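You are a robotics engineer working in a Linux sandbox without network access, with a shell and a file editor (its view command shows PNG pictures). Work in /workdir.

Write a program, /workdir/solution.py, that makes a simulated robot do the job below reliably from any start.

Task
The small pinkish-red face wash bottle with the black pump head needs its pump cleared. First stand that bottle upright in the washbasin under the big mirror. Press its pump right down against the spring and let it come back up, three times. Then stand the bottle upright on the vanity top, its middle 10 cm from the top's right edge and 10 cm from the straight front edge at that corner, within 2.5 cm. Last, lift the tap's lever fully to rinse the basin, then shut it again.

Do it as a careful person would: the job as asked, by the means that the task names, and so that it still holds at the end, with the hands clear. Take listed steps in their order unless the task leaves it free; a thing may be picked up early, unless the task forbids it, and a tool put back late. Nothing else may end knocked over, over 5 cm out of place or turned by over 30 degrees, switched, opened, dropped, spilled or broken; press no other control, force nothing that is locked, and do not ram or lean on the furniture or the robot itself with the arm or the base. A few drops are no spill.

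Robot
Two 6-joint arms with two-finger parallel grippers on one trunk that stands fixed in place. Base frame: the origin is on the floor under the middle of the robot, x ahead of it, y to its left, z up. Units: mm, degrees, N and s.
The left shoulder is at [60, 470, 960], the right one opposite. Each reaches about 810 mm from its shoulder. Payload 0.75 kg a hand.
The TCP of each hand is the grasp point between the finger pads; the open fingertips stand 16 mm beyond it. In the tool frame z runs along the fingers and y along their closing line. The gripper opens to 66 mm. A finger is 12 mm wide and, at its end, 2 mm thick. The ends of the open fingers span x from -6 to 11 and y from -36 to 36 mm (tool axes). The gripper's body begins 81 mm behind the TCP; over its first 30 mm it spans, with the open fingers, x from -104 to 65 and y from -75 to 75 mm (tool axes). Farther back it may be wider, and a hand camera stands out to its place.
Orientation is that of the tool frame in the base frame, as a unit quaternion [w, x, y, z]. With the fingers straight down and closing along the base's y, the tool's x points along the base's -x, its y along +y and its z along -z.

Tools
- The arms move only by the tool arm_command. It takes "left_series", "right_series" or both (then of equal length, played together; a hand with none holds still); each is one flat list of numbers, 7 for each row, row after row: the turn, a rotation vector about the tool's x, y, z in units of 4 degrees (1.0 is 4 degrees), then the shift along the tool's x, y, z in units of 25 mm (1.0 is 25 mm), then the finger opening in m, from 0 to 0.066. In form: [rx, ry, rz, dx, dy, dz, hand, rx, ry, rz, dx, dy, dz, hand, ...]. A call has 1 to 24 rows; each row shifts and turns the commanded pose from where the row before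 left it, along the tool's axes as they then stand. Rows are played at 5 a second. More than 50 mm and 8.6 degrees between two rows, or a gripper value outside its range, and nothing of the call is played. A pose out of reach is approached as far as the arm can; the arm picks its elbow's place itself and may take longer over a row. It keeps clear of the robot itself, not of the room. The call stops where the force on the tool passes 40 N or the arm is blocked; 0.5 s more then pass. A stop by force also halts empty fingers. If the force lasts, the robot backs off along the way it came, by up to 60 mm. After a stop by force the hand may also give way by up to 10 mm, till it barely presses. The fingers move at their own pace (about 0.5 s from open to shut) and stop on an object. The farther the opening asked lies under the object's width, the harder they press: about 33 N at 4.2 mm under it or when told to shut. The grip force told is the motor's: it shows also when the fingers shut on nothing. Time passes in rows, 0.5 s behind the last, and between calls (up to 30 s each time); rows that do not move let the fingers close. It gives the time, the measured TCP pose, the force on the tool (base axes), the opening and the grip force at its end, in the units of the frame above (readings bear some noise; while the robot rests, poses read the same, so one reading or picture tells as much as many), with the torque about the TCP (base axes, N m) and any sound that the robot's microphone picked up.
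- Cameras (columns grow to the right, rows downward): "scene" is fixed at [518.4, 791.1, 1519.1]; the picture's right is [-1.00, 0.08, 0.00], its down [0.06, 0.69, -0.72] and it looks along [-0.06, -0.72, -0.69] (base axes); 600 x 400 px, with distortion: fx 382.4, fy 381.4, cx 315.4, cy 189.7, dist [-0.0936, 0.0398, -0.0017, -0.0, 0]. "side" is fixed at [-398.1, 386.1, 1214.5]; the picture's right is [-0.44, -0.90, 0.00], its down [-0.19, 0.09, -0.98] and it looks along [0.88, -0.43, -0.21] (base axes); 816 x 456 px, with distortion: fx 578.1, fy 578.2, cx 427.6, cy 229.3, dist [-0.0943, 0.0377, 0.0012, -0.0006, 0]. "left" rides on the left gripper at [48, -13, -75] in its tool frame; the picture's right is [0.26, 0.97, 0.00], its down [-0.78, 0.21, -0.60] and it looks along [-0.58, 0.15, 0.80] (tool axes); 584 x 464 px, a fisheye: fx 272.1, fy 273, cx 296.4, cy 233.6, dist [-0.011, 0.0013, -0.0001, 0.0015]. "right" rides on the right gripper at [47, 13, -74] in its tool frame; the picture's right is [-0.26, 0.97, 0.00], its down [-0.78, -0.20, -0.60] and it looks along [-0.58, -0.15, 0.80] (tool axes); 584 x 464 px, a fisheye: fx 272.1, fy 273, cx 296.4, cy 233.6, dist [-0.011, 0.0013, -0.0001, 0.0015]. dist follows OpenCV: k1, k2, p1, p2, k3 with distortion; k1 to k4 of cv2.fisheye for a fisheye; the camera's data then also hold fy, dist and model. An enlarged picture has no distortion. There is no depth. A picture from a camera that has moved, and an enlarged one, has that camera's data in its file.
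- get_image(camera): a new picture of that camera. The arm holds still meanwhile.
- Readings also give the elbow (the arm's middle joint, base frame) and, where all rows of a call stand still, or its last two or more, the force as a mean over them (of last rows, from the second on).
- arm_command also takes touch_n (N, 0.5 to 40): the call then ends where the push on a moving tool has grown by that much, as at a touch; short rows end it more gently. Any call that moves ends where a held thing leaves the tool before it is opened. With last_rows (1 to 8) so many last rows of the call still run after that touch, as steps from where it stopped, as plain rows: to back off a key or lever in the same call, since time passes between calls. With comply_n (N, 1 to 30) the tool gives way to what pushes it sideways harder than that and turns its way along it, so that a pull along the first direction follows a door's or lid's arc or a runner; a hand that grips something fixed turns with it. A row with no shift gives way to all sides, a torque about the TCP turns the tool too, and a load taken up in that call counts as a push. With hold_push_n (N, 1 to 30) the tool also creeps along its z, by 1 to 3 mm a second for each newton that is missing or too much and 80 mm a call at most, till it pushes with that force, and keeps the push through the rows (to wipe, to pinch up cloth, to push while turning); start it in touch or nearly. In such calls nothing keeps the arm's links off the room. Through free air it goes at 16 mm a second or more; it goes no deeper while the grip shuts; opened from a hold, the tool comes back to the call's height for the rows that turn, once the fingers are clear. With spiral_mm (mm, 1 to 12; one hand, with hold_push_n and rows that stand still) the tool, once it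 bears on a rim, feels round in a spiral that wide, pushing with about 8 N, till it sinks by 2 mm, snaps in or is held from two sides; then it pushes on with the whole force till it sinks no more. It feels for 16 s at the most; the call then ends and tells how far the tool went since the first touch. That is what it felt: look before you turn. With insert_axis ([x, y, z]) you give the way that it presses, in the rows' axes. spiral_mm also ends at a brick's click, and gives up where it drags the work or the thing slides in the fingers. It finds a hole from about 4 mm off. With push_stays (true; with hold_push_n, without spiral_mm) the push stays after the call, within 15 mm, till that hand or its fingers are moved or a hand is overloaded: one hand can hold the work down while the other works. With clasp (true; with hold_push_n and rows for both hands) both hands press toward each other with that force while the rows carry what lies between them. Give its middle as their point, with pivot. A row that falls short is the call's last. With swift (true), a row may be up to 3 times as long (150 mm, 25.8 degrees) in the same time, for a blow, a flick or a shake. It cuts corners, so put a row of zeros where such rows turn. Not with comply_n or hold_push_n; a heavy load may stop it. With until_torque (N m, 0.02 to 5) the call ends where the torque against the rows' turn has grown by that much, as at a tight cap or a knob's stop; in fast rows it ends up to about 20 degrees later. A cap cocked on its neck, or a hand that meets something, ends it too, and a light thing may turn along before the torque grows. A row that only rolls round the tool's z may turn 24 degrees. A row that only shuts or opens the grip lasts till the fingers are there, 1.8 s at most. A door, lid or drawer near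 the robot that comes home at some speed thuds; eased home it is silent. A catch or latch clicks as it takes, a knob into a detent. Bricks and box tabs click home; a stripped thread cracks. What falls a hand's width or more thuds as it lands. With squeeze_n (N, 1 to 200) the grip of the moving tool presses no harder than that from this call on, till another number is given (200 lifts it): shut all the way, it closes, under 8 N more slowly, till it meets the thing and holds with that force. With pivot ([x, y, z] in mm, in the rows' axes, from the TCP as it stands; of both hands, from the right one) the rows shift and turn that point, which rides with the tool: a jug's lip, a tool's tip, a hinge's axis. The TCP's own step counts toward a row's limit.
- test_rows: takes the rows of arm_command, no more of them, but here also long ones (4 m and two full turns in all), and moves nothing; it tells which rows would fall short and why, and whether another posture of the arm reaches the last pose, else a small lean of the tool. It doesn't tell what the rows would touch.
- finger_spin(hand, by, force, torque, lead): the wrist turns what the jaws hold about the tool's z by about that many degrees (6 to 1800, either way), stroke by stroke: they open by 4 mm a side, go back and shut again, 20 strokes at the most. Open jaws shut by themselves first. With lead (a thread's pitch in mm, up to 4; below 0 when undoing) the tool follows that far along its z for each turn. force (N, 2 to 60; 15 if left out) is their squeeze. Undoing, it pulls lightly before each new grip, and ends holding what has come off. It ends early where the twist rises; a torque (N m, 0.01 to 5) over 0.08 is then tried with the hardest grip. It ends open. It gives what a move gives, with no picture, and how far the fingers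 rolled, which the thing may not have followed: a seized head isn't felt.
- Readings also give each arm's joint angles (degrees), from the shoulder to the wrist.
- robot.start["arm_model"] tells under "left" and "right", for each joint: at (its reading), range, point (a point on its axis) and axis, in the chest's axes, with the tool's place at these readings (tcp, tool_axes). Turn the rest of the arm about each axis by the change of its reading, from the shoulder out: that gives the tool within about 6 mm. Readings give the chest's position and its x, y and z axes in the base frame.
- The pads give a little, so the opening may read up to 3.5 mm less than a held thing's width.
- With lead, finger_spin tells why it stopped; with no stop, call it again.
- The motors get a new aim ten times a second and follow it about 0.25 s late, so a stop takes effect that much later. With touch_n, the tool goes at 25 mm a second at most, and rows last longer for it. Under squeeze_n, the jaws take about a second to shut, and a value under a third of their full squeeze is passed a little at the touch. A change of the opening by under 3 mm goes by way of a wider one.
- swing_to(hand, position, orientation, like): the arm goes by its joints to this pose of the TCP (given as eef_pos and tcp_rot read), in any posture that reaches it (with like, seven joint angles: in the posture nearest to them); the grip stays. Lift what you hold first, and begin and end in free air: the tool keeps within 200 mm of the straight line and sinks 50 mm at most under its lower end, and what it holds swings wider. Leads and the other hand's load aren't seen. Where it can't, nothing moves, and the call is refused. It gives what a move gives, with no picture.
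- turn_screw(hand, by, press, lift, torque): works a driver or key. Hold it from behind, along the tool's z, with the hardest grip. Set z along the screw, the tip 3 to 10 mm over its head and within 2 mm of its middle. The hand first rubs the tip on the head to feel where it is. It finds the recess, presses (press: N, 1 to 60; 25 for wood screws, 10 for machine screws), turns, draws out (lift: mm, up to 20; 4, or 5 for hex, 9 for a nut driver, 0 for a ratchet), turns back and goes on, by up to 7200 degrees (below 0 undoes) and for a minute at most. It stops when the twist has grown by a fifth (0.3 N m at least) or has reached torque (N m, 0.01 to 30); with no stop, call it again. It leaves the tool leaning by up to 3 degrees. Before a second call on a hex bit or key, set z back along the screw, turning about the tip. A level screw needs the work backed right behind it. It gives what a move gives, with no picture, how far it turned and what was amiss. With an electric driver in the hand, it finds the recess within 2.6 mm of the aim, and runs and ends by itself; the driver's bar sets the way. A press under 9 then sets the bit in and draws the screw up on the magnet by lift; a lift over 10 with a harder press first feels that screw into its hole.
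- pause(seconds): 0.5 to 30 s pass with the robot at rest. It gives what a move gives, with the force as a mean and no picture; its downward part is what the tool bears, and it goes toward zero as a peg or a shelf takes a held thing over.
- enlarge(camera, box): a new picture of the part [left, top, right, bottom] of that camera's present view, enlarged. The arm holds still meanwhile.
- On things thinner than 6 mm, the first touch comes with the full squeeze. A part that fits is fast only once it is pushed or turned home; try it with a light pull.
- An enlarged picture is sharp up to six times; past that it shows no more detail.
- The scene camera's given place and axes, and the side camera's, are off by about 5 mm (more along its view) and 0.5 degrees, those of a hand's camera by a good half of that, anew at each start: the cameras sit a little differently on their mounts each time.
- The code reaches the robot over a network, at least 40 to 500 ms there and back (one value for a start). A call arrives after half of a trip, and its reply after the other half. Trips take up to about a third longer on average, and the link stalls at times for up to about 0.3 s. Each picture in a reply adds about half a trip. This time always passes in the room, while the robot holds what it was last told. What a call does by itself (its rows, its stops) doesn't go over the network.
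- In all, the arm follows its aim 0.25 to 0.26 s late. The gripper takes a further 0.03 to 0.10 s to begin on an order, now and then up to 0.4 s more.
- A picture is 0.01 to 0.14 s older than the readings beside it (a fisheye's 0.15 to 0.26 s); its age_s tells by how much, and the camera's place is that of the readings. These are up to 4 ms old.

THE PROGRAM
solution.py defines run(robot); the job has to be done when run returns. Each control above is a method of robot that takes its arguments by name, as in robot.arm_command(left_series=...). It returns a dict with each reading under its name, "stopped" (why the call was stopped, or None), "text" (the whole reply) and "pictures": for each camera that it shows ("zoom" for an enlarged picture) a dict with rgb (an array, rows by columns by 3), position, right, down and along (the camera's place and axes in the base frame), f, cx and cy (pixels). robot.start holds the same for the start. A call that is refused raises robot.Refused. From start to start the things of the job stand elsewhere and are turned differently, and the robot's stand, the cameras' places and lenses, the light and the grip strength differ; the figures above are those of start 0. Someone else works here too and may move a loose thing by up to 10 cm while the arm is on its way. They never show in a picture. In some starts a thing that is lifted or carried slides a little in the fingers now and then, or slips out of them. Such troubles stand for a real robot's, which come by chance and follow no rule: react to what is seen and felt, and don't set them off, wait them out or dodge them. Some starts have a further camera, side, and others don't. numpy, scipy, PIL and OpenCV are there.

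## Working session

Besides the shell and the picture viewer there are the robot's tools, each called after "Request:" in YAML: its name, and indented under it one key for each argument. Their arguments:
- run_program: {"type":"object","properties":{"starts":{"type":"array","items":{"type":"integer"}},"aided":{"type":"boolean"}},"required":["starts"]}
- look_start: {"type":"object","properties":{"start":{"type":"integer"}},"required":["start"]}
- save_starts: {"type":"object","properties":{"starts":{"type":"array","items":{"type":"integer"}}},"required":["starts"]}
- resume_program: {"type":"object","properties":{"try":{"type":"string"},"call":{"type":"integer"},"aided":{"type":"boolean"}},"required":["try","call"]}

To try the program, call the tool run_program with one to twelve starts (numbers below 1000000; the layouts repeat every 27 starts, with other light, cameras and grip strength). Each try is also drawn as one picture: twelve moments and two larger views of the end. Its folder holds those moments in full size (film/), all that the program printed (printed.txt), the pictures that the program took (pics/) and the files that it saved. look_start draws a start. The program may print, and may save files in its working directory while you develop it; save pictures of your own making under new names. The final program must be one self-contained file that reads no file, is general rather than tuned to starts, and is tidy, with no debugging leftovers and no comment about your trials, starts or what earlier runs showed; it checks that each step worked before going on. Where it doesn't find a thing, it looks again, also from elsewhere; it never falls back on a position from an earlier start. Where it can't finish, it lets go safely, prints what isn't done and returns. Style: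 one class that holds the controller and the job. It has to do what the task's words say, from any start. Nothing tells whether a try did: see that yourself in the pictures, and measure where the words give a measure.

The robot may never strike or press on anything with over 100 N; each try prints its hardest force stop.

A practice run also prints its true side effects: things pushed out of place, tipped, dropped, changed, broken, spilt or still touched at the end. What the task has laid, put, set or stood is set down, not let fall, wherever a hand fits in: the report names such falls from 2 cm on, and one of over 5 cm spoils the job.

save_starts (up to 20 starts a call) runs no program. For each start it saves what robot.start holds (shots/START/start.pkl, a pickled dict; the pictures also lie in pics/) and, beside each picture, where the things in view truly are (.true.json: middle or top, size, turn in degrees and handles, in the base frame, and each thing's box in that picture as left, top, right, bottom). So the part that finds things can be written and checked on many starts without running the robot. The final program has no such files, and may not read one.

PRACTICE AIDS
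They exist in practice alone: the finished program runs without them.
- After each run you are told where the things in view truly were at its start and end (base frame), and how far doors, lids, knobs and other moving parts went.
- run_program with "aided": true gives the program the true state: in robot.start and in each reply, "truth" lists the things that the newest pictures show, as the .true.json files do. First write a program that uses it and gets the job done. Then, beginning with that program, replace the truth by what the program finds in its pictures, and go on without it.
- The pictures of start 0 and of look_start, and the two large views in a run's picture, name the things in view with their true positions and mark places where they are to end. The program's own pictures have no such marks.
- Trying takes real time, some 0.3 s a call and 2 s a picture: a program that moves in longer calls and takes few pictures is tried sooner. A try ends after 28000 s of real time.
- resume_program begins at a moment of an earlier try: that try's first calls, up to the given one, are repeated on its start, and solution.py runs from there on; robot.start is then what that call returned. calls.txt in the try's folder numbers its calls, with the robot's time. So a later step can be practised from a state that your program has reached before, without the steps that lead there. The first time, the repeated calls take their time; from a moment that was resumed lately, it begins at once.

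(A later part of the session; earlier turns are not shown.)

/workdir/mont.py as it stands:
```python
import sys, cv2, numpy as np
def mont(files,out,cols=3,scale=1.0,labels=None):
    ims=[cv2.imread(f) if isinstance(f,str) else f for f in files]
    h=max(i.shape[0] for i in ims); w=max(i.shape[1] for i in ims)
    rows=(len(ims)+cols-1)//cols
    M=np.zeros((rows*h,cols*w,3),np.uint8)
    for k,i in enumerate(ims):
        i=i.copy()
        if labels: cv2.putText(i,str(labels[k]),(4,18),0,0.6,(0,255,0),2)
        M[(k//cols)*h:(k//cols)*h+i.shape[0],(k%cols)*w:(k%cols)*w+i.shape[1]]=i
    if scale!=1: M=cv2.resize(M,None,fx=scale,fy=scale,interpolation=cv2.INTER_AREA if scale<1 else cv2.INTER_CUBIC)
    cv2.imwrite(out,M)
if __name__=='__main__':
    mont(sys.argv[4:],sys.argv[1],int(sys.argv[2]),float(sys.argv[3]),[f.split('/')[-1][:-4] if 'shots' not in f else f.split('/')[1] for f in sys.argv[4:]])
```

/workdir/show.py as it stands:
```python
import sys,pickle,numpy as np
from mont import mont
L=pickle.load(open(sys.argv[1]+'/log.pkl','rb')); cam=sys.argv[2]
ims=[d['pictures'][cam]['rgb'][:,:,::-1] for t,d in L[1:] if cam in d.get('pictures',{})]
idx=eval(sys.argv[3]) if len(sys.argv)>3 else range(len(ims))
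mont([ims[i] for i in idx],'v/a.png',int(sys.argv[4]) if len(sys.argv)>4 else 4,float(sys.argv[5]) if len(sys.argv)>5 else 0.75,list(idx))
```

```bash
cd /workdir
cat > job.py <<'E'
"""Clear the pump of the face wash bottle in the washbasin, put the bottle away, rinse the basin.

Units are mm, degrees and N, in the base frame. The left arm does the job with its hand camera.
"""
import itertools

import cv2
import numpy as np
from scipy.spatial.transform import Rotation

UP = np.array([0.0, 0.0, 1.0])

# Arm
JOINTS = [0, 1, 3, 4, 5, 6]                  # the readings that belong to real joints
OPEN = 66.0
TIP = 16.0                                   # fingertips beyond the TCP
OFFSET_SPREAD = [1.0, 1.5, 1.5, 3.0, 3.0, 4.0] + [0.3] * 3 + [3.0] * 3   # joints, camera turn, camera shift
FIRST_LAG = [[-0.15, -1.6, -0.6, -0.3, -0.3, -0.3], [0.15, 0.5, 0.2, 0.3, 0.3, 0.3]]

# Views from high above the furniture: position, azimuth, pitch, roll
SURVEY = [((370, 300, 1120), -10, 85, 0), ((440, 400, 1070), -30, 65, 0), ((490, 330, 1070), 5, 50, 0),
          ((480, 230, 1080), 10, 70, 20), ((400, 260, 1210), -35, 70, -15), ((470, 200, 1070), -55, 55, 0),
          ((450, 70, 1080), -65, 55, 0), ((430, 80, 1080), -30, 55, -20), ((330, 90, 1110), -45, 70, 20),
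          ((330, 160, 1030), -25, 55, 0), ((340, 240, 1030), -55, 60, 0), ((420, 140, 1080), -45, 65, 0)]


def unit(v):
    return v / np.maximum(np.linalg.norm(v, axis=-1, keepdims=True), 1e-9)


def turn(degrees):
    """Rotation matrix of a rotation vector."""
    return Rotation.from_rotvec(degrees, degrees=True).as_matrix()


def turn_of(matrix):
    """Rotation vector of a rotation matrix."""
    return Rotation.from_matrix(matrix).as_rotvec(degrees=True)


def heading(azimuth):
    a = np.radians(azimuth)
    return np.stack([np.cos(a), np.sin(a), np.zeros_like(a)], -1)


def facing(azimuth, pitch, roll=0.0):
    """Tool axes with the fingers toward azimuth, pitch below the level, the camera underneath."""
    return turn([0, 0, azimuth]) @ turn([0, 90 + pitch, 0]) @ turn([0, 0, roll])


class PumpClearer:
    def __init__(self, robot):
        self.robot = robot
        self.hand = "left"
        self.model = robot.start["arm_model"][self.hand]
        self.chest = np.array(robot.start["chest position"])
        self.offsets = np.zeros(12)
        self.lag = np.array(FIRST_LAG)
        self.opening = OPEN
        self.clear = None
        self.read(robot.start)
        self.aim = self.kinematics(self.joints)[:2]
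        self.lead = np.zeros(6)

    # ------------------------------------------------------------------ arm model

    def kinematics(self, joints):
        """TCP position, tool axes and Jacobian (per degree) at these joint angles."""
        rotation, shift, axes, points = np.eye(3), self.chest, [], []
        for angle, i in zip(joints, JOINTS):
            axis, point = unit(np.array(self.model["axis"][i])), np.array(self.model["point"][i])
            axes.append(rotation @ axis)
            points.append(rotation @ point + shift)
            step = turn(axis * (angle - self.model["at"][i]))
            shift, rotation = shift + rotation @ (point - step @ point), rotation @ step
        position = rotation @ self.model["tcp"] + shift
        jacobian = np.vstack([np.radians(np.cross(axes, position - points)).T, np.transpose(axes)])
        return position, turn(turn_of(rotation @ np.transpose(self.model["tool_axes"]))), jacobian

    def solve(self, position, axes, seed, damping=1e-3):
        """Joint angles near seed for a pose, and the miss that is left."""
        joints, weight = np.array(seed, float), np.array([1, 1, 1, 3, 3, 3.0])
        for _ in range(40):
            at, turned, jacobian = self.kinematics(joints)
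            miss = np.r_[position - at, turn_of(axes @ turned.T)] * weight
            if np.abs(miss).max() < 0.02:
                break
            jacobian = jacobian * weight[:, None]
            step = np.linalg.solve(jacobian.T @ jacobian + damping * np.eye(6), jacobian.T @ miss)
            joints += step / max(1.0, np.abs(step).max() / 15)
        return joints, np.linalg.norm(miss)

    def read(self, reply):
        """Take in the readings of a reply; the pose reading is finer than the joint readings."""
        joints = np.array(reply[self.hand + "_joint angles"])[JOINTS]
        w, x, y, z = reply[self.hand + "_tcp_rot"]
        at, turned, jacobian = self.kinematics(joints)
        miss = np.r_[reply[self.hand + "_eef_pos"] - at, turn_of(Rotation.from_quat([x, y, z, w]).as_matrix() @ turned.T)]
        self.joints = joints + np.linalg.solve(jacobian.T @ jacobian + 0.3 * np.eye(6), jacobian.T @ miss)
        self.force = np.array(reply.get(self.hand + "_mean force") or reply[self.hand + "_force"])
        self.gap = reply[self.hand + "_finger_gap"]
        self.stopped = reply["stopped"]

    def pose(self):
        """True TCP position and tool axes."""
        return self.kinematics(self.joints + self.offsets[:6])[:2]

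    # ------------------------------------------------------------------ motion

    def play(self, poses, still=1, **options):
        """Command these poses, in the frame of the readings. False if the arm was stopped."""
        rows = []
        for position, axes in poses:
            shift, spin = position - self.aim[0], turn_of(self.aim[1].T @ axes)
            count = int(max(np.linalg.norm(shift) / 45, np.linalg.norm(spin) / 8)) + 1
            for k in range(count):
                now = self.aim[1] @ turn(spin * k / count)
                rows.append([*spin / count / 4, *now.T @ shift / count / 25, self.opening / 1000])
            self.aim = position, axes
        rows += [[0.0] * 6 + [self.opening / 1000]] * still
        for first in range(0, len(rows), 24):
            series = [float(v) for row in rows[first:first + 24] for v in row]
            self.read(self.robot.arm_command(**{self.hand + "_series": series}, **options))
            if self.stopped:
                self.aim, self.lead = self.kinematics(self.joints)[:2], np.zeros(6)
                return False
        return True

    def line(self, position, axes, step, joints=None):
        """Joint readings along the straight way to a true pose; None if out of reach."""
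        joints = (self.joints if joints is None else joints) + self.offsets[:6]
        at, turned, _ = self.kinematics(joints)
        spin = turn_of(turned.T @ axes)
        count = int(max(np.linalg.norm(position - at) / step, np.linalg.norm(spin) / 6)) + 1
        way = []
        for part in np.arange(1, count + 1) / count:
            joints, miss = self.solve(at + (position - at) * part, turned @ turn(spin * part), joints)
            if miss > 0.5:
                return None
            way.append(joints - self.offsets[:6])
        return way

    def move(self, position, axes=None, step=30.0, within=None, still=1):
        """Go straight to a true pose, each joint led by the lag that its friction has shown."""
        position = np.asarray(position, float)
        axes = self.pose()[1] if axes is None else axes
        for attempt in range(6):
            way = self.line(position, axes, step)
            if way is None:
                raise RuntimeError("a place is out of the arm's reach")
            poses, last, before = [], self.joints, self.joints
            for joints in way:
                travel = joints - last
                moving = np.abs(travel) > 0.05
                self.lead = np.where(moving, self.lag[(travel > 0).astype(int), range(6)], self.lead)
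                last = np.where(moving, joints, last)
                poses.append(self.kinematics(joints + self.lead)[:2])
            if not self.play(poses, still):
                return False
            lag = way[-1] + self.lead - self.joints
            for j in np.flatnonzero(np.abs(travel) > 0.05):
                self.lag[int(travel[j] > 0), j] = np.clip(lag[j], FIRST_LAG[0][j] - 1.5, FIRST_LAG[1][j] + 1.0)
            self.lead = lag
            if within is None or np.linalg.norm(self.pose()[0] - position) <= within:
                break
        return True

    def grip(self, opening, **options):
        self.opening = opening
        return self.play([], still=3, **options)

    def look(self):
        """A picture of the hand camera, with the joint readings and the camera's place on the tool."""
        view = dict(self.robot.get_image(camera=self.hand)["pictures"][self.hand])
        at, turned, _ = self.kinematics(self.joints)
        axes = turn(turn_of(np.column_stack([view["right"], view["down"], view["along"]])))
        view.update(joints=self.joints, mount=(turned.T @ (view["position"] - at), turned.T @ axes))
        return view
E
cat > exp/wrap.py <<'E'


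import pickle as _pk
class _Log:
    def __init__(s,r): s.r=r; s.start=r.start; s.Refused=r.Refused; s.log=[('start',{},dict(r.start))]
    def __getattr__(s,n):
        def f(**k):
            d=getattr(s.r,n)(**k); s.log.append((n,k,dict(d))); return d
        return f
_run=run
def run(robot):
    np.set_printoptions(precision=1,suppress=True,linewidth=200)
    r=_Log(robot)
    try: _run(r)
    finally: _pk.dump(r.log,open('log.pkl','wb'))
E
cat > mk.sh <<'E'
cat job.py $1 exp/wrap.py > solution.py
E
chmod +x mk.sh
cat > exp/d1.py <<'E'

def run(robot):
    j=PumpClearer(robot)
    T={t['name']:t for t in robot.start['truth']}
    o=np.array(T['washbasin']['top'])-[488,345,722]; B=np.array(T['face wash bottle']['centre'])
    f=open('moves.txt','w')
    def go(p,az,pi,ro=0,**k):
        try: j.move(p,facing(az,pi,ro),still=2,**k)
        except RuntimeError as e: print(e,p); return
        print(np.round(p),j.pose()[0]-p,j.lag.round(2).tolist(),j.joints.round(),file=f); j.look()
    for p,az,pi,ro in SURVEY: go(np.array(p),az,pi,ro)
    az=np.degrees(np.arctan2(B[1]-470,B[0]-60))
    go(B-heading(az)*150+[0,0,110],az-10,50)
    go(B-heading(az)*100+[0,0,50],az-15,33,within=1.5)
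    go(B-heading(az)*150+[0,0,140],az-10,50)
    go(o+[520,250,1050],20,65)
    go(o+[570,348,1030],0,70)
    go(o+[570,348,1000],0,55,within=1.5)
    go(o+[560,420,1020],-30,55)
    f.close()
E
./mk.sh exp/d1.py
```

```text
(no output)
```

Request:
run_program:
  starts: [1,3,5,9]
  aided: true

```text
start 1: the program ran to its end; ended at 56 s after 42 calls; force stops 0; side effects: none; picture: runs/006_start1/film.png
truly, at the start (base frame, mm): face wash bottle middle [533.0, -34.0, 898.0], turned 3.0 degrees; washbasin top [488.0, 295.0, 722.0], turned -90.0 degrees; face wash bottle pump middle [533.0, -41.0, 992.0], slid to -0.0 (shut 0.0, open 13.0); vanity right top top [500.0, -100.0, 830.0], turned -90.0 degrees; washbasin tap lever middle [677.0, 298.0, 937.0], turned to -0.0 degrees (shut 0.0, open 28.0); deodorant can cap middle [524.0, -548.0, 961.0], turned -80.0 degrees; lotion bottle pump middle [567.0, -426.0, 993.0], slid to -0.0 (shut 0.0, open 13.0); sun spray bottle cap middle [518.0, -638.0, 946.0], turned -90.0 degrees; deodorant can cap middle [518.0, -462.0, 856.0], turned -90.0 degrees; deodorant can middle [524.0, -548.0, 863.0], turned -80.0 degrees; hairspray can cap middle [622.0, -550.0, 951.0], turned -90.0 degrees; lotion bottle pump middle [666.0, -418.0, 1033.0], slid to -0.0 (shut 0.0, open 13.0); lotion bottle middle [574.0, -428.0, 866.0], turned -105.0 degrees; sun spray bottle middle [518.0, -638.0, 856.0], turned -90.0 degrees; deodorant can middle [518.0, -462.0, 811.0], turned -90.0 degrees; dry shampoo can cap middle [678.0, -605.0, 991.0], turned -90.0 degrees
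truly, at the end (base frame, mm): face wash bottle middle [533.0, -34.0, 898.0], turned 3.0 degrees; washbasin top [488.0, 295.0, 722.0], turned -90.0 degrees; face wash bottle pump middle [533.0, -41.0, 992.0], slid to -0.0 (shut 0.0, open 13.0); vanity right top top [500.0, -100.0, 830.0], turned -90.0 degrees; washbasin tap lever middle [677.0, 298.0, 937.0], turned to -0.0 degrees (shut 0.0, open 28.0); hair claw jaw middle [678.0, 367.0, 856.0], turned to -0.0 degrees (shut 0.0, open 50.0); hair claw middle [696.0, 369.0, 858.0], turned -82.0 degrees; hand lotion bottle pump middle [695.0, 552.0, 1029.0], slid to -0.0 (shut 0.0, open 13.0); hand lotion bottle middle [697.0, 545.0, 917.0], turned -165.0 degrees; micellar water bottle pump middle [689.0, 613.0, 1036.0], slid to -0.0 (shut 0.0, open 13.0); micellar water bottle middle [695.0, 610.0, 920.0], turned -115.0 degrees; deodorant can cap middle [524.0, -548.0, 961.0], turned -80.0 degrees; lotion bottle pump middle [567.0, -426.0, 993.0], slid to -0.0 (shut 0.0, open 13.0); washbasin plug middle [600.0, 635.0, 846.0], turned -90.0 degrees; sun spray bottle cap middle [518.0, -638.0, 946.0], turned -90.0 degrees; battery toothbrush middle [706.0, 57.0, 919.0], turned -90.0 degrees
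truly, parts that move: face wash bottle pump slides from 0 (shut) to 13 (open) mm: -0 at the start, -0 to -0 on the way, -0 at the end; washbasin tap lever turns from 0 (shut) to 28 (open) degrees: -0 at the start, -0 to -0 on the way, -0 at the end; lotion bottle pump slides from 0 (shut) to 13 (open) mm: -0 at the start, -0 to -0 on the way, -0 at the end; hair claw jaw turns from 0 (shut) to 50 (open) degrees: -0 at the start, -0 to -0 on the way, -0 at the end; hand lotion bottle pump slides from 0 (shut) to 13 (open) mm: -0 at the start, -0 to -0 on the way, -0 at the end; micellar water bottle pump slides from 0 (shut) to 13 (open) mm: -0 at the start, -0 to -0 on the way, -0 at the end; mouth rinse bottle flip lid turns from 0 (shut) to 150 (open) degrees: -0 at the start, -0 to -0 on the way, -0 at the end

start 3: the program ran to its end; ended at 63 s after 44 calls; force stops 0; side effects: none; picture: runs/006_start3/film.png
truly, at the start (base frame, mm): face wash bottle middle [538.0, -90.0, 898.0], turned 175.0 degrees; washbasin top [488.0, 245.0, 722.0], turned -90.0 degrees; face wash bottle pump middle [539.0, -83.0, 992.0], slid to -0.0 (shut 0.0, open 13.0); vanity right top top [500.0, -150.0, 830.0], turned -90.0 degrees; washbasin tap lever middle [677.0, 248.0, 937.0], turned to -0.0 degrees (shut 0.0, open 28.0); lotion bottle pump middle [567.0, -476.0, 993.0], slid to -0.0 (shut 0.0, open 13.0); deodorant can cap middle [524.0, -598.0, 961.0], turned -80.0 degrees; deodorant can cap middle [518.0, -512.0, 856.0], turned -90.0 degrees; sun spray bottle cap middle [518.0, -688.0, 946.0], turned -90.0 degrees; lotion bottle pump middle [666.0, -468.0, 1033.0], slid to -0.0 (shut 0.0, open 13.0); deodorant can middle [524.0, -598.0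, 863.0], turned -80.0 degrees; hairspray can cap middle [622.0, -600.0, 951.0], turned -90.0 degrees; lotion bottle middle [574.0, -478.0, 866.0], turned -105.0 degrees; deodorant can middle [518.0, -512.0, 811.0], turned -90.0 degrees; sun spray bottle middle [518.0, -688.0, 856.0], turned -90.0 degrees
truly, at the end (base frame, mm): face wash bottle middle [538.0, -90.0, 898.0], turned 175.0 degrees; washbasin top [488.0, 245.0, 722.0], turned -90.0 degrees; face wash bottle pump middle [539.0, -83.0, 992.0], slid to -0.0 (shut 0.0, open 13.0); vanity right top top [500.0, -150.0, 830.0], turned -90.0 degrees; washbasin tap lever middle [677.0, 248.0, 937.0], turned to -0.0 degrees (shut 0.0, open 28.0); hair claw jaw middle [678.0, 317.0, 856.0], turned to -0.0 degrees (shut 0.0, open 50.0); hair claw middle [696.0, 319.0, 858.0], turned -82.0 degrees; hand lotion bottle pump middle [695.0, 502.0, 1029.0], slid to -0.0 (shut 0.0, open 13.0); hand lotion bottle middle [697.0, 495.0, 917.0], turned -165.0 degrees; micellar water bottle pump middle [689.0, 563.0, 1036.0], slid to -0.0 (shut 0.0, open 13.0); micellar water bottle middle [695.0, 560.0, 920.0], turned -115.0 degrees; lotion bottle pump middle [567.0, -476.0, 993.0], slid to -0.0 (shut 0.0, open 13.0); washbasin plug middle [600.0, 585.0, 846.0], turned -90.0 degrees; deodorant can cap middle [524.0, -598.0, 961.0], turned -80.0 degrees; battery toothbrush middle [706.0, 7.0, 919.0], turned -90.0 degrees; deodorant can cap middle [518.0, -512.0, 856.0], turned -90.0 degrees
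truly, parts that move: face wash bottle pump slides from 0 (shut) to 13 (open) mm: -0 at the start, -0 to -0 on the way, -0 at the end; washbasin tap lever turns from 0 (shut) to 28 (open) degrees: -0 at the start, -0 to -0 on the way, -0 at the end; lotion bottle pump slides from 0 (shut) to 13 (open) mm: -0 at the start, -0 to -0 on the way, -0 at the end; hand lotion bottle pump slides from 0 (shut) to 13 (open) mm: -0 at the start, -0 to -0 on the way, -0 at the end; hair claw jaw turns from 0 (shut) to 50 (open) degrees: -0 at the start, -0 to -0 on the way, -0 at the end; micellar water bottle pump slides from 0 (shut) to 13 (open) mm: -0 at the start, -0 to -0 on the way, -0 at the end; hand soap bottle pump slides from 0 (shut) to 13 (open) mm: -0 at the start, -0 to -0 on the way, -0 at the end; mouth rinse bottle flip lid turns from 0 (shut) to 150 (open) degrees: -0 at the start, -0 to -0 on the way, -0 at the end

start 5: the program ran to its end; ended at 61 s after 40 calls; force stops 0; side effects: none; picture: runs/006_start5/film.png
truly, at the start (base frame, mm): face wash bottle middle [581.0, -37.0, 898.0], turned -125.0 degrees; washbasin top [538.0, 295.0, 722.0], turned -90.0 degrees; face wash bottle pump middle [575.0, -33.0, 992.0], slid to -0.0 (shut 0.0, open 13.0); vanity right top top [550.0, -100.0, 830.0], turned -90.0 degrees; washbasin tap lever middle [727.0, 298.0, 937.0], turned to -0.0 degrees (shut 0.0, open 28.0); deodorant can cap middle [574.0, -548.0, 961.0], turned -80.0 degrees; lotion bottle pump middle [617.0, -426.0, 993.0], slid to -0.0 (shut 0.0, open 13.0); sun spray bottle cap middle [568.0, -638.0, 946.0], turned -90.0 degrees; deodorant can cap middle [568.0, -462.0, 856.0], turned -90.0 degrees; deodorant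 can middle [574.0, -548.0, 863.0], turned -80.0 degrees; hairspray can cap middle [672.0, -550.0, 951.0], turned -90.0 degrees; lotion bottle pump middle [716.0, -418.0, 1033.0], slid to -0.0 (shut 0.0, open 13.0); sun spray bottle middle [568.0, -638.0, 856.0], turned -90.0 degrees; deodorant can middle [568.0, -462.0, 811.0], turned -90.0 degrees; lotion bottle middle [624.0, -428.0, 866.0], turned -105.0 degrees
truly, at the end (base frame, mm): face wash bottle middle [581.0, -37.0, 898.0], turned -125.0 degrees; washbasin top [538.0, 295.0, 722.0], turned -90.0 degrees; face wash bottle pump middle [575.0, -33.0, 992.0], slid to -0.0 (shut 0.0, open 13.0); vanity right top top [550.0, -100.0, 830.0], turned -90.0 degrees; washbasin tap lever middle [727.0, 298.0, 937.0], turned to -0.0 degrees (shut 0.0, open 28.0); hair claw jaw middle [728.0, 367.0, 856.0], turned to -0.0 degrees (shut 0.0, open 50.0); hair claw middle [746.0, 369.0, 858.0], turned -82.0 degrees; hand lotion bottle pump middle [745.0, 552.0, 1029.0], slid to -0.0 (shut 0.0, open 13.0); hand lotion bottle middle [747.0, 545.0, 917.0], turned -165.0 degrees; micellar water bottle pump middle [739.0, 613.0, 1036.0], slid to -0.0 (shut 0.0, open 13.0); micellar water bottle middle [745.0, 610.0, 920.0], turned -115.0 degrees; washbasin plug middle [650.0, 635.0, 846.0], turned -90.0 degrees; deodorant can cap middle [574.0, -548.0, 961.0], turned -80.0 degrees; lotion bottle pump middle [617.0, -426.0, 993.0], slid to -0.0 (shut 0.0, open 13.0); hand soap bottle pump middle [709.0, 727.0, 999.0], slid to -0.0 (shut 0.0, open 13.0); battery toothbrush middle [756.0, 57.0, 919.0], turned -90.0 degrees
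truly, parts that move: face wash bottle pump slides from 0 (shut) to 13 (open) mm: -0 at the start, -0 to -0 on the way, -0 at the end; washbasin tap lever turns from 0 (shut) to 28 (open) degrees: -0 at the start, -0 to -0 on the way, -0 at the end; lotion bottle pump slides from 0 (shut) to 13 (open) mm: -0 at the start, -0 to -0 on the way, -0 at the end; hand lotion bottle pump slides from 0 (shut) to 13 (open) mm: -0 at the start, -0 to -0 on the way, -0 at the end; hair claw jaw turns from 0 (shut) to 50 (open) degrees: -0 at the start, -0 to -0 on the way, -0 at the end; micellar water bottle pump slides from 0 (shut) to 13 (open) mm: -0 at the start, -0 to -0 on the way, -0 at the end; mouth rinse bottle flip lid turns from 0 (shut) to 150 (open) degrees: -0 at the start, -0 to -0 on the way, -0 at the end; hand soap bottle pump slides from 0 (shut) to 13 (open) mm: -0 at the start, -0 to -0 on the way, -0 at the end

start 9: the program ran to its end; ended at 52 s after 43 calls; force stops 0; side effects: none; picture: runs/006_start9/film.png
truly, at the start (base frame, mm): face wash bottle middle [584.0, -42.0, 898.0], turned 85.0 degrees; washbasin top [538.0, 295.0, 722.0], turned -90.0 degrees; face wash bottle pump middle [591.0, -43.0, 992.0], slid to -0.0 (shut 0.0, open 13.0); vanity right top top [550.0, -100.0, 830.0], turned -90.0 degrees; washbasin tap lever middle [727.0, 298.0, 937.0], turned to -0.0 degrees (shut 0.0, open 28.0); deodorant can cap middle [574.0, -548.0, 961.0], turned -80.0 degrees; lotion bottle pump middle [617.0, -426.0, 993.0], slid to -0.0 (shut 0.0, open 13.0); sun spray bottle cap middle [568.0, -638.0, 946.0], turned -90.0 degrees; deodorant can cap middle [568.0, -462.0, 856.0], turned -90.0 degrees; deodorant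 can middle [574.0, -548.0, 863.0], turned -80.0 degrees; hairspray can cap middle [672.0, -550.0, 951.0], turned -90.0 degrees; lotion bottle pump middle [716.0, -418.0, 1033.0], slid to -0.0 (shut 0.0, open 13.0); sun spray bottle middle [568.0, -638.0, 856.0], turned -90.0 degrees; deodorant can middle [568.0, -462.0, 811.0], turned -90.0 degrees; lotion bottle middle [624.0, -428.0, 866.0], turned -105.0 degrees
truly, at the end (base frame, mm): face wash bottle middle [584.0, -42.0, 898.0], turned 85.0 degrees; washbasin top [538.0, 295.0, 722.0], turned -90.0 degrees; face wash bottle pump middle [591.0, -43.0, 992.0], slid to -0.0 (shut 0.0, open 13.0); vanity right top top [550.0, -100.0, 830.0], turned -90.0 degrees; washbasin tap lever middle [727.0, 298.0, 937.0], turned to -0.0 degrees (shut 0.0, open 28.0); hair claw jaw middle [728.0, 367.0, 856.0], turned to -0.0 degrees (shut 0.0, open 50.0); hair claw middle [746.0, 369.0, 858.0], turned -82.0 degrees; hand lotion bottle pump middle [745.0, 552.0, 1029.0], slid to -0.0 (shut 0.0, open 13.0); hand lotion bottle middle [747.0, 545.0, 917.0], turned -165.0 degrees; micellar water bottle pump middle [739.0, 613.0, 1036.0], slid to -0.0 (shut 0.0, open 13.0); micellar water bottle middle [745.0, 610.0, 920.0], turned -115.0 degrees; washbasin plug middle [650.0, 635.0, 846.0], turned -90.0 degrees; deodorant can cap middle [574.0, -548.0, 961.0], turned -80.0 degrees; lotion bottle pump middle [617.0, -426.0, 993.0], slid to -0.0 (shut 0.0, open 13.0); battery toothbrush middle [756.0, 57.0, 919.0], turned -90.0 degrees; hand soap bottle pump middle [709.0, 727.0, 999.0], slid to -0.0 (shut 0.0, open 13.0)
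truly, parts that move: face wash bottle pump slides from 0 (shut) to 13 (open) mm: -0 at the start, -0 to -0 on the way, -0 at the end; washbasin tap lever turns from 0 (shut) to 28 (open) degrees: -0 at the start, -0 to -0 on the way, -0 at the end; lotion bottle pump slides from 0 (shut) to 13 (open) mm: -0 at the start, -0 to -0 on the way, -0 at the end; hair claw jaw turns from 0 (shut) to 50 (open) degrees: -0 at the start, -0 to -0 on the way, -0 at the end; hand lotion bottle pump slides from 0 (shut) to 13 (open) mm: -0 at the start, -0 to -0 on the way, -0 at the end; micellar water bottle pump slides from 0 (shut) to 13 (open) mm: -0 at the start, -0 to -0 on the way, -0 at the end; mouth rinse bottle flip lid turns from 0 (shut) to 150 (open) degrees: -0 at the start, -0 to -0 on the way, -0 at the end; hand soap bottle pump slides from 0 (shut) to 13 (open) mm: -0 at the start, -0 to -0 on the way, -0 at the end
```

```bash
cd /workdir; cat runs/006_start3/moves.txt | cut -c1-190; tail -7 runs/006_start5/moves.txt | cut -c1-45; cat runs/006_start*/printed.txt; sed -i 's/for t,d in L\[1:\]/for *t,d in L[1:]/' show.py; python3 show.py runs/006_start3 left "range(18)" 6 0.55
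```

```text
[ 370  300 1120] [-1.5  2.3  1.4] [[0.54, -1.05, -0.6, -0.3, -0.29, 0.38], [0.15, 0.5, -0.15, -0.56, 0.3, 0.3]] [29. -4. 83. -1. 96. 19.]
[ 440  400 1070] [ 0.5 -2.6  1. ] [[0.38, -1.05, -0.6, -0.3, -0.58, 0.66], [0.15, 0.28, 0.24, -1.01, 0.3, 0.3]] [  5.  -9. 102.  12.  65. -28.]
[ 490  330 1070] [-0.5  1.4  3.1] [[0.38, -1.05, -0.75, -1.05, -0.58, 0.66], [0.56, 0.84, 0.24, -1.01, 0.69, 0.63]] [ 26.  -4. 101. -25.  49.  42.]
[ 480  230 1080] [ 0.8 -0.1 -0.5] [[0.38, -1.05, -0.37, -1.05, -0.58, -0.15], [0.39, 0.49, 0.24, -0.48, 0.35, 0.63]] [ 36.  15.  68. -15.  83.  26.]
[ 400  260 1210] [ 0.4 -0.5 -2.8] [[0.46, -1.29, -0.54, -1.05, -0.58, 0.19], [0.39, 0.49, 0.24, -0.7, 0.26, 0.63]] [31.  1. 61.  2. 98. 11.]
[ 470  200 1070] [-2.1 -1.2  0.3] [[0.17, -1.29, -0.54, -1.05, -0.14, 0.52], [0.39, 0.87, -0.28, -0.65, 0.26, 0.63]] [ 27.   5.  89.  19.  56. -35.]
[ 450   70 1080] [ 0.5 -0.9 -1.6] [[0.17, -1.29, 0.4, -0.01, -0.14, 0.52], [0.07, 0.25, -0.28, -0.65, -0.58, -0.05]] [ 41.  19.  67.  14.  63. -27.]
[ 430   80 1080] [ 1.4 -1.1 -4.9] [[0.17, -1.29, -0.06, -0.17, -0.14, 0.52], [0.2, -0.07, -0.28, -0.65, 0.25, 0.04]] [ 51.  14.  76. -14.  58.  44.]
[ 330   90 1110] [ 1.5  2.4 -3.2] [[0.17, -1.15, -0.83, -0.17, -0.14, -0.12], [0.3, -0.07, -0.28, -0.13, 0.59, 0.04]] [56.  8. 73. -4. 80. -8.]
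[ 330  160 1030] [-0.3 -1.9  4.2] [[0.17, -0.97, -0.83, -0.06, -0.25, -0.12], [0.07, -0.07, 0.15, -0.13, 0.59, -0.01]] [ 58.  -8. 111. -24.  48.  44.]
[ 340  240 1030] [-0.8 -0.1 -0.3] [[0.42, -1.03, -0.83, -0.06, -0.25, 0.83], [0.07, -0.07, 0.17, -0.87, 0.26, -0.01]] [ 33. -16. 118.  14.  51. -28.]
[ 420  140 1080] [-0.2  2.3  7.6] [[0.42, -1.03, -0.84, -0.45, -0.25, 0.83], [0.4, 0.82, 0.17, -0.87, 0.33, 0.51]] [42.  8. 79.  2. 68. -4.]
[ 441.   24. 1008.] [-0.1 -0.3 -1.1] [[0.42, -1.03, -0.77, -0.45, -0.25, -0.43], [0.14, 0.71, 0.17, 0.22, 0.33, 0.51]] [ 47.  22.  79.  11.  41. -18.]
[473. -14. 948.] [1.8 0.3 0.3] [[0.05, -2.29, -0.24, 0.11, -0.58, 0.2], [0.23, 0.33, 0.35, -1.06, -0.19, 0.76]] [ 44.  31.  84.  63.  19. -73.]
[ 441.   24. 1038.] [-0.7 -0.2  2.7] [[0.05, -1.89, -0.59, -0.42, -0.58, 0.2], [0.27, 0.33, 0.35, -1.06, 0.27, 0.31]] [ 47.  20.  75.  12.  45. -17.]
[ 520.  150. 1050.] [-1.  -0.5  2.4] [[0.04, -1.89, -0.69, -0.7, -0.58, 0.2], [0.27, 0.67, 0.35, -1.06, 0.35, 0.38]] [ 43.  35.  43. -22.  90.  60.]
[ 570.  248. 1030.] [ 1.2  1.3 -1.2] [[0.13, -1.88, -0.69, -0.7, -0.13, -0.24], [0.27, 0.67, 0.03, -0.77, 0.35, 0.38]] [27. 28. 58. -9. 76. 28.]
[ 570.  248. 1000.] [-0.1 -0.3  0.1] [[0.13, -1.95, -0.69, -1.53, -0.63, -0.24], [0.46, 0.67, 0.63, -0.77, 0.35, 1.01]] [ 29.  20.  81. -22.  50.  39.]
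[ 560.  320. 1020.] [-2.  -0.7 -3.4] [[0.13, -2.09, -0.69, -1.53, -0.63, 0.66], [0.46, 0.67, 0.39, -1.16, -0.0, 1.01]] [ 13.  11.  90.  14.  46. -25.]
[ 473.   68. 1008.] [2.  0.8 0.1] [[-0.19, -0
[509.  33. 948.] [ 1.   0.4 -0.4] [[-0.14, -0
[ 473.   68. 1038.] [ -1.9  -1.  -10.5] [[-0.
[ 570.  200. 1050.] [-0.1  0.6 -0.3] [[0.02, 
[ 620.  298. 1030.] [ 1.  -4.2  0.2] [[0.21, 
[ 620.  298. 1000.] [-0.6 -0.3 -0.6] [[0.21, 
[ 610.  370. 1020.] [-3.2 -2.3 -0.5] [[0.03, 
```

View /workdir/v/a.png

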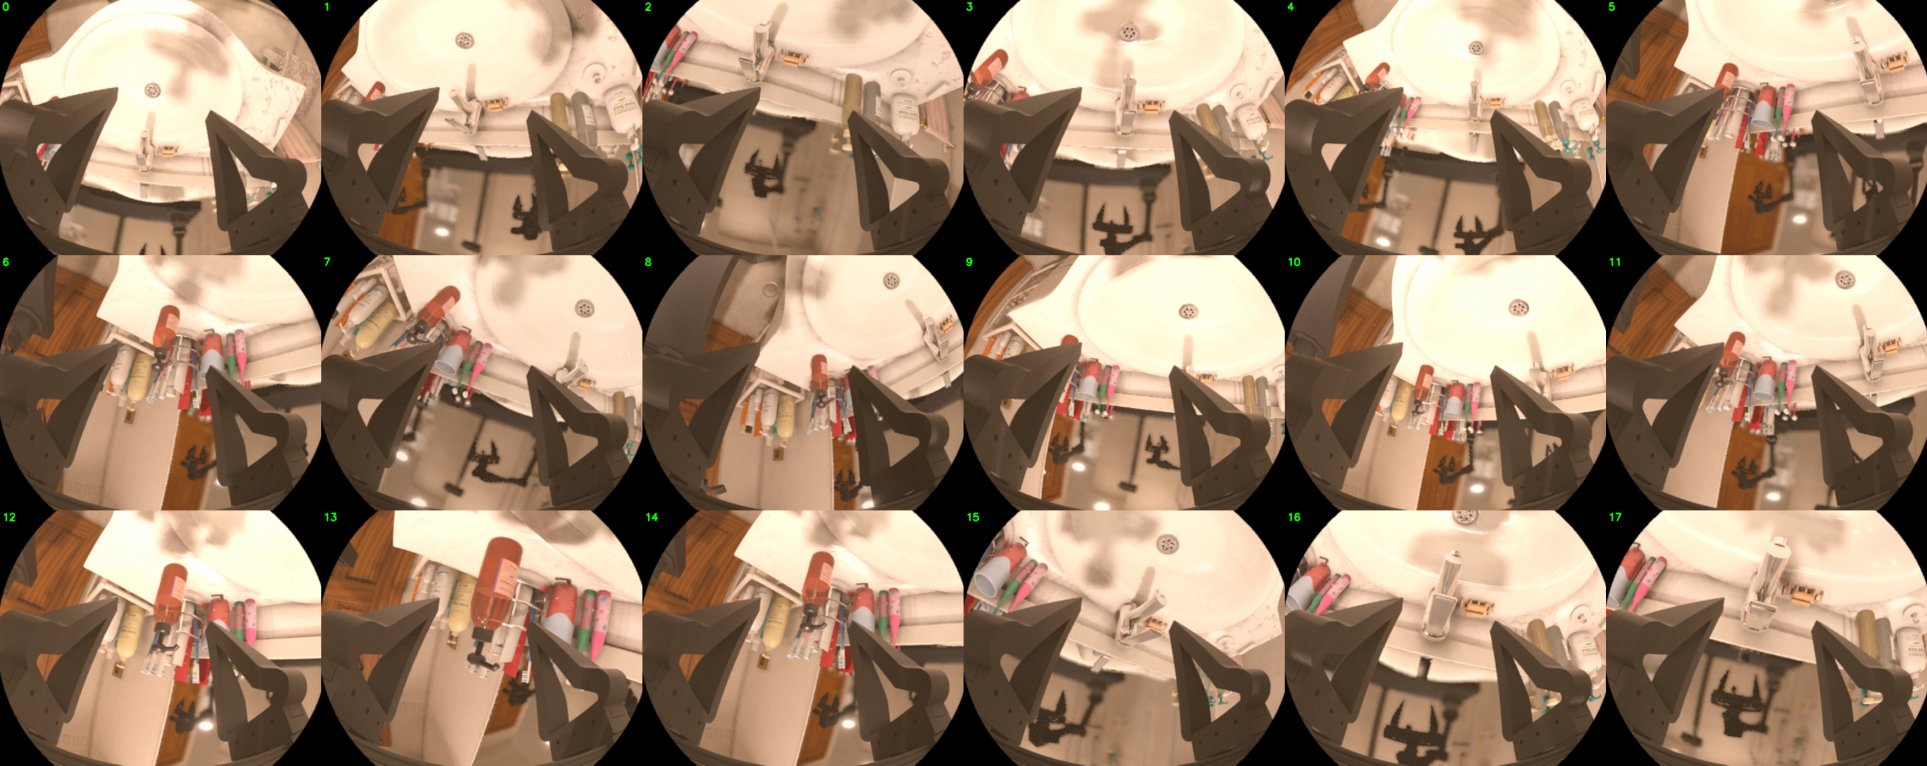

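```bash
cd /workdir; cat > dev.py <<'E'
import pickle, numpy as np, cv2, importlib, sys, time, glob
from job import *
from mont import mont
np.set_printoptions(precision=1,suppress=True,linewidth=200)
class Fake:
    Refused=Exception
    def __init__(s,L): s.start=L[0][2]; s.next=None
    def get_image(s,camera): return s.next
def load(run):
    """controller and hand views of a logged run"""
    L=pickle.load(open(run+'/log.pkl','rb')); r=Fake(L); j=PumpClearer(r); views=[]
    for i,(n,k,d) in enumerate(L[1:]):
        if 'left_eef_pos' in d: j.read(d)
        elif n=='get_image' and k['camera']=='left':
            r.next=d; v=j.look(); v['truth']={t['name']:t for t in d.get('truth',[])}; v['call']=i+1; views.append(v)
    return j,views,L
E
cat > t1.py <<'E'
from dev import *
from scipy.optimize import least_squares
np.set_printoptions(precision=2)
for run in ('runs/006_start3','runs/006_start1'):
    j,views,L=load(run)
    def lags(x):
        j.read(L[0][2]); p,R=j.kinematics(j.joints)[:2]; p=p+x[:3]; R=turn(x[3:6])@R; out=[];sg=[]
        for n,k,d in L[1:]:
            if n!='arm_command': continue
            rows=np.reshape(k['left_series'],(-1,7)); P=[]
            for r in rows: p=p+R@r[3:6]*25; R=R@turn(r[:3]*4); P.append((p,R))
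            j.read(d); qc=j.solve(p,R,j.joints)[0]
            if len(P)>4: out.append(qc-j.joints); sg.append(np.sign(qc-j.solve(*P[-4],j.joints)[0]))
        return np.array(out),np.array(sg)
    def res(x):
        o,s=lags(x); return (o-np.where(s>0,x[6:12],x[12:18]))[:,:]*[3,.3,.5,1,1,1]
    for name,x in (('meas',np.zeros(6)),):
        o,s=lags(x); print(name,[(o[s[:,i]>0,i].mean().round(2),o[s[:,i]<0,i].mean().round(2)) for i in range(6)],np.sqrt(np.mean([(o[s[:,i]==g,i].var()) for i in (0,3,4,5) for g in (1,-1)])))
    s=least_squares(lambda x:res(x).ravel(),np.zeros(18),diff_step=None,x_scale=1,max_nfev=6,jac=lambda x:np.array([(res(x+e*.1)-res(x)).ravel()/.1 for e in np.eye(18)]).T)
    print(s.x[:6],s.x[6:12],s.x[12:],res(s.x).std(0)/[3,.3,.5,1,1,1],L[0][2]['left_eef_pos'],L[0][2]['left_tcp_rot'])
E
python3 t1.py | sed 's/np.float64//g'
```

```text
meas [((0.29), (0.23)), ((0.52), (-1.48)), ((0.15), (-0.5)), ((-0.65), (-0.54)), ((0.25), (-0.31)), ((0.37), (0.3))] 0.3424739271177047
[ 0.05  4.    5.34 -0.91 -0.46  0.2 ] [-0.2  -0.31  0.31  0.17 -0.02  0.08] [-0.5  -2.31 -0.25 -0.02 -0.49 -0.29] [0.1  0.35 0.32 0.28 0.27 0.29] [255.0, 138.7, 1155.4] [-0.002, 0.0, 1.0, 0.004]
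meas [((0.13), (0.0)), ((0.34), (-1.32)), ((0.32), (-0.47)), ((-0.07), (-0.22)), ((0.14), (-0.36)), ((0.22), (-0.14))] 0.27216099067731137
[-1.37  0.16  6.01 -0.78 -0.68 -0.  ] [ 0.23 -0.19 -0.16  0.18  0.3   0.29] [-0.03 -1.86 -1.13 -0.11 -0.25 -0.06] [0.09 0.25 0.22 0.17 0.18 0.22] [279.4, 218.4, 1154.9] [-0.003, 0.0, 1.0, 0.004]
```

```bash
cd /workdir; python3 - <<'E'
s=open('job.py').read()
s=s.replace("from scipy.spatial.transform import Rotation\n","from scipy import ndimage\nfrom scipy.optimize import least_squares\nfrom scipy.sparse import coo_matrix\nfrom scipy.sparse.csgraph import connected_components\nfrom scipy.spatial.transform import Rotation\n")
s=s[:s.index("    def look(self):")]
s+='''    # ------------------------------------------------------------------ hand camera

    def look(self):
        """A picture of the hand camera, with the joint readings and the camera's place on the tool."""
        view = dict(self.robot.get_image(camera=self.hand)["pictures"][self.hand])
        at, turned, _ = self.kinematics(self.joints)
        axes = turn(turn_of(np.column_stack([view["right"], view["down"], view["along"]])))
        view.update(joints=self.joints, mount=(turned.T @ (view["position"] - at), turned.T @ axes))
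        view["eye"], view["axes"] = self.camera(view, self.offsets)
        return view

    def camera(self, view, offsets):
        """Where the camera truly stood, given the errors of the joint readings and of its mount."""
        at, turned, _ = self.kinematics(view["joints"] + offsets[:6])
        return at + turned @ (view["mount"][0] + offsets[9:]), turned @ view["mount"][1] @ turn(offsets[6:9])

    @staticmethod
    def lens(view, angle):
        """Distance from the picture's middle, in focal lengths, of a ray at this angle."""
        k, square = view["dist"], angle * angle
        return angle * (1 + square * (k[0] + square * (k[1] + square * (k[2] + square * k[3]))))

    def rays(self, view, pixels):
        flat = (pixels - [view["cx"], view["cy"]]) / [view["f"], view["fy"]]
        angle = radius = np.linalg.norm(flat, axis=1, keepdims=True)
        for _ in range(6):
            angle = angle + radius - self.lens(view, angle)
        return np.hstack([unit(flat) * np.sin(angle), np.cos(angle)])

    def pixels(self, view, points):
        x, y, z = np.moveaxis(((points - view["eye"]) @ view["axes"]).astype(np.float32), -1, 0)
        side = np.hypot(x, y) + 1e-6
        scale = self.lens(view, np.arctan2(side, z)) / side
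        return view["cx"] + view["f"] * scale * x, view["cy"] + view["fy"] * scale * y

    def matches(self, views):
        """Features of all views (their view, their ray) and the pairs of them that look alike."""
        sift = cv2.SIFT_create(900, contrastThreshold=0.012, enable_precise_upscale=True)
        mask = cv2.erode(self.clear.astype(np.uint8), np.ones((9, 9)))
        owner, rays, looks = [], [], []
        for i, view in enumerate(views):
            points, look = sift.detectAndCompute(cv2.cvtColor(view["rgb"], cv2.COLOR_RGB2GRAY), mask)
            if points:
                owner += [i] * len(points)
                rays.append(self.rays(view, np.array([p.pt for p in points])))
                looks.append(np.sqrt(look / look.sum(1, keepdims=True)))
        owner, looks, pairs = np.array(owner), np.vstack(looks), []
        for first, second in itertools.combinations(np.unique(owner), 2):
            a, b = np.flatnonzero(owner == first), np.flatnonzero(owner == second)
            distance = 1 - looks[a] @ looks[b].T
            best, next_best = np.partition(distance, 1, axis=1)[:, :2].T
            mate = distance.argmin(1)
            good = (distance.argmin(0)[mate] == np.arange(len(a))) & (best < 0.6 * next_best)
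            pairs.append(np.column_stack([a[good], b[mate[good]]]))
        return owner, np.vstack(rays), np.vstack(pairs).T

    def calibrate(self, views):
        """Find the errors of the joint readings and the camera mount that make all views agree."""
        owner, rays, (a, b) = self.matches(views)
        focal = views[0]["f"]

        def sights(offsets):
            eyes, axes = map(np.array, zip(*(self.camera(view, offsets) for view in views)))
            return eyes[owner], np.einsum("nij,nj->ni", axes[owner], rays)

        def pair_misses(offsets):
            eye, ray = sights(offsets)
            base = unit(eye[b] - eye[a])
            first, second = np.cross(base, ray[a]), np.cross(base, ray[b])
            return focal * (first * ray[b]).sum(1) / np.sqrt((first ** 2 + second ** 2).sum(1) + 1e-4)

        def track_misses(offsets):
            eye, ray = (part[used] for part in sights(offsets))
            across = np.eye(3) - ray[:, :, None] * ray[:, None]
            left, right = np.tile(np.eye(3) * 1e-7, (track.max() + 1, 1, 1)), np.zeros((track.max() + 1, 3, 1))
            np.add.at(left, track, across)
            np.add.at(right, track, across @ eye[..., None])
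            return focal * (unit(np.linalg.solve(left, right)[track, :, 0] - eye) - ray)

        def fit(misses, offsets, scale):
            def residuals(x):
                miss = misses(x).ravel() / scale
                return np.r_[np.sign(miss) * np.sqrt(np.log1p(miss ** 2)), x / OFFSET_SPREAD]
            return least_squares(residuals, offsets, max_nfev=15).x

        offsets = self.offsets
        for scale in (10, 3, 1):
            offsets = fit(pair_misses, offsets, scale)
        good = np.abs(pair_misses(offsets)) < 1.5
        links = coo_matrix((np.ones(good.sum()), (a[good], b[good])), (len(owner),) * 2)
        tracks = connected_components(links, directed=False)[1]
        used = np.bincount(tracks)[tracks] >= 3
        if used.sum() < 150:
            return False
        for limit in (6, 3):
            track = np.unique(tracks[used], return_inverse=True)[1]
            worst = ndimage.maximum(np.linalg.norm(track_misses(offsets), axis=1), track, np.arange(track.max() + 1))
            used[used] = worst[track] < limit
            track = np.unique(tracks[used], return_inverse=True)[1]
            offsets = fit(track_misses, offsets, 1.0)
        self.offsets = offsets
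        for view in views:
            view["eye"], view["axes"] = self.camera(view, offsets)
        self.dbg = (len(a), good.sum(), used.sum(), np.median(np.linalg.norm(track_misses(offsets), axis=1)).round(2))
        return used.sum() >= 100

    def learn_camera(self, views):
        """The camera's white, and the part of its picture that the open fingers leave clear."""
        stack = np.array([cv2.blur(view["rgb"], (3, 3)) for view in views], np.float32)
        brightest = stack.mean(3).max(0)
        clear = ndimage.binary_opening(brightest > 0.55 * np.percentile(brightest, 80), iterations=3)
        self.clear = ndimage.binary_erosion(clear, iterations=3)
'''
open('job.py','w').write(s)
E
cat > t2.py <<'E'
from dev import *
ims=[]
np.set_printoptions(precision=2)
for run in sys.argv[1:]:
    j,views,L=load(run); j.learn_camera(views[:12]); ims.append(np.dstack([views[0]['rgb'][:,:,2],views[0]['rgb'][:,:,1],j.clear*255]).astype(np.uint8))
    for vs in (views[:12],views,views[6:]):
        t=time.time(); j.offsets=np.zeros(12); ok=j.calibrate(vs); print(run,ok,j.offsets,j.dbg,round(time.time()-t,1))
mont(ims,'v/a.png',4,0.6)
E
python3 t2.py runs/006_start* | sed 's/np.[a-z]*64//g'
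```

```text
runs/006_start1 True [ 0.05 -0.24 -0.39 -4.62 -1.33  0.29 -0.12  0.13  0.11 -4.07 -0.2   0.69] (2055, (1320), (751), (0.42)) 3.5
runs/006_start1 True [-0.05 -0.35 -0.3  -4.6  -1.31  0.28 -0.17  0.09  0.08 -3.48 -0.3   0.74] (4934, (2996), (1614), (0.48)) 6.2
runs/006_start1 True [ 0.01 -0.35 -0.26 -4.57 -1.29  0.24 -0.2   0.01  0.01 -2.72  0.38  1.14] (2537, (1647), (881), (0.47)) 4.3
runs/006_start3 True [ 0.01  0.1  -0.44  2.85  0.75 -1.27 -0.22 -0.16 -0.12  0.93  0.85 -0.17] (2240, (1441), (826), (0.42)) 3.8
runs/006_start3 True [ 0.03  0.01 -0.36  2.84  0.78 -1.28 -0.32 -0.21 -0.17  1.64  0.87 -0.79] (5282, (3171), (1732), (0.46)) 6.8
runs/006_start3 True [ 0.08  0.02 -0.34  2.86  0.8  -1.21 -0.39 -0.2  -0.15  2.23  0.78 -0.22] (2723, (1764), (1003), (0.48)) 4.5
runs/006_start5 True [-0.02  0.45 -0.41  1.68 -0.81 -2.23 -0.32  0.13  0.07 -2.64  5.19 -3.09] (2087, (1333), (770), (0.41)) 3.7
runs/006_start5 True [ 0.02  0.45 -0.48  1.66 -0.73 -2.25 -0.35  0.12  0.05 -2.16  5.41 -3.54] (4794, (2934), (1639), (0.45)) 6.2
runs/006_start5 True [ 0.07  0.58 -0.54  1.67 -0.7  -2.25 -0.34  0.14  0.06 -2.14  5.29 -3.6 ] (2426, (1601), (898), (0.46)) 3.5
runs/006_start9 True [ 0.01  0.21  0.11 -2.18  0.91  5.34 -0.11  0.13  0.03 -1.28  1.64 -2.01] (2208, (1443), (851), (0.41)) 3.5
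runs/006_start9 True [-0.1   0.24  0.03 -2.18  0.99  5.31 -0.18  0.1  -0.   -0.02  1.79 -2.14] (4746, (2888), (1552), (0.48)) 5.7
runs/006_start9 True [-0.06  0.27  0.05 -2.18  0.97  5.31 -0.2   0.06 -0.02  0.67  1.83 -1.42] (2338, (1516), (802), (0.5)) 3.9
```

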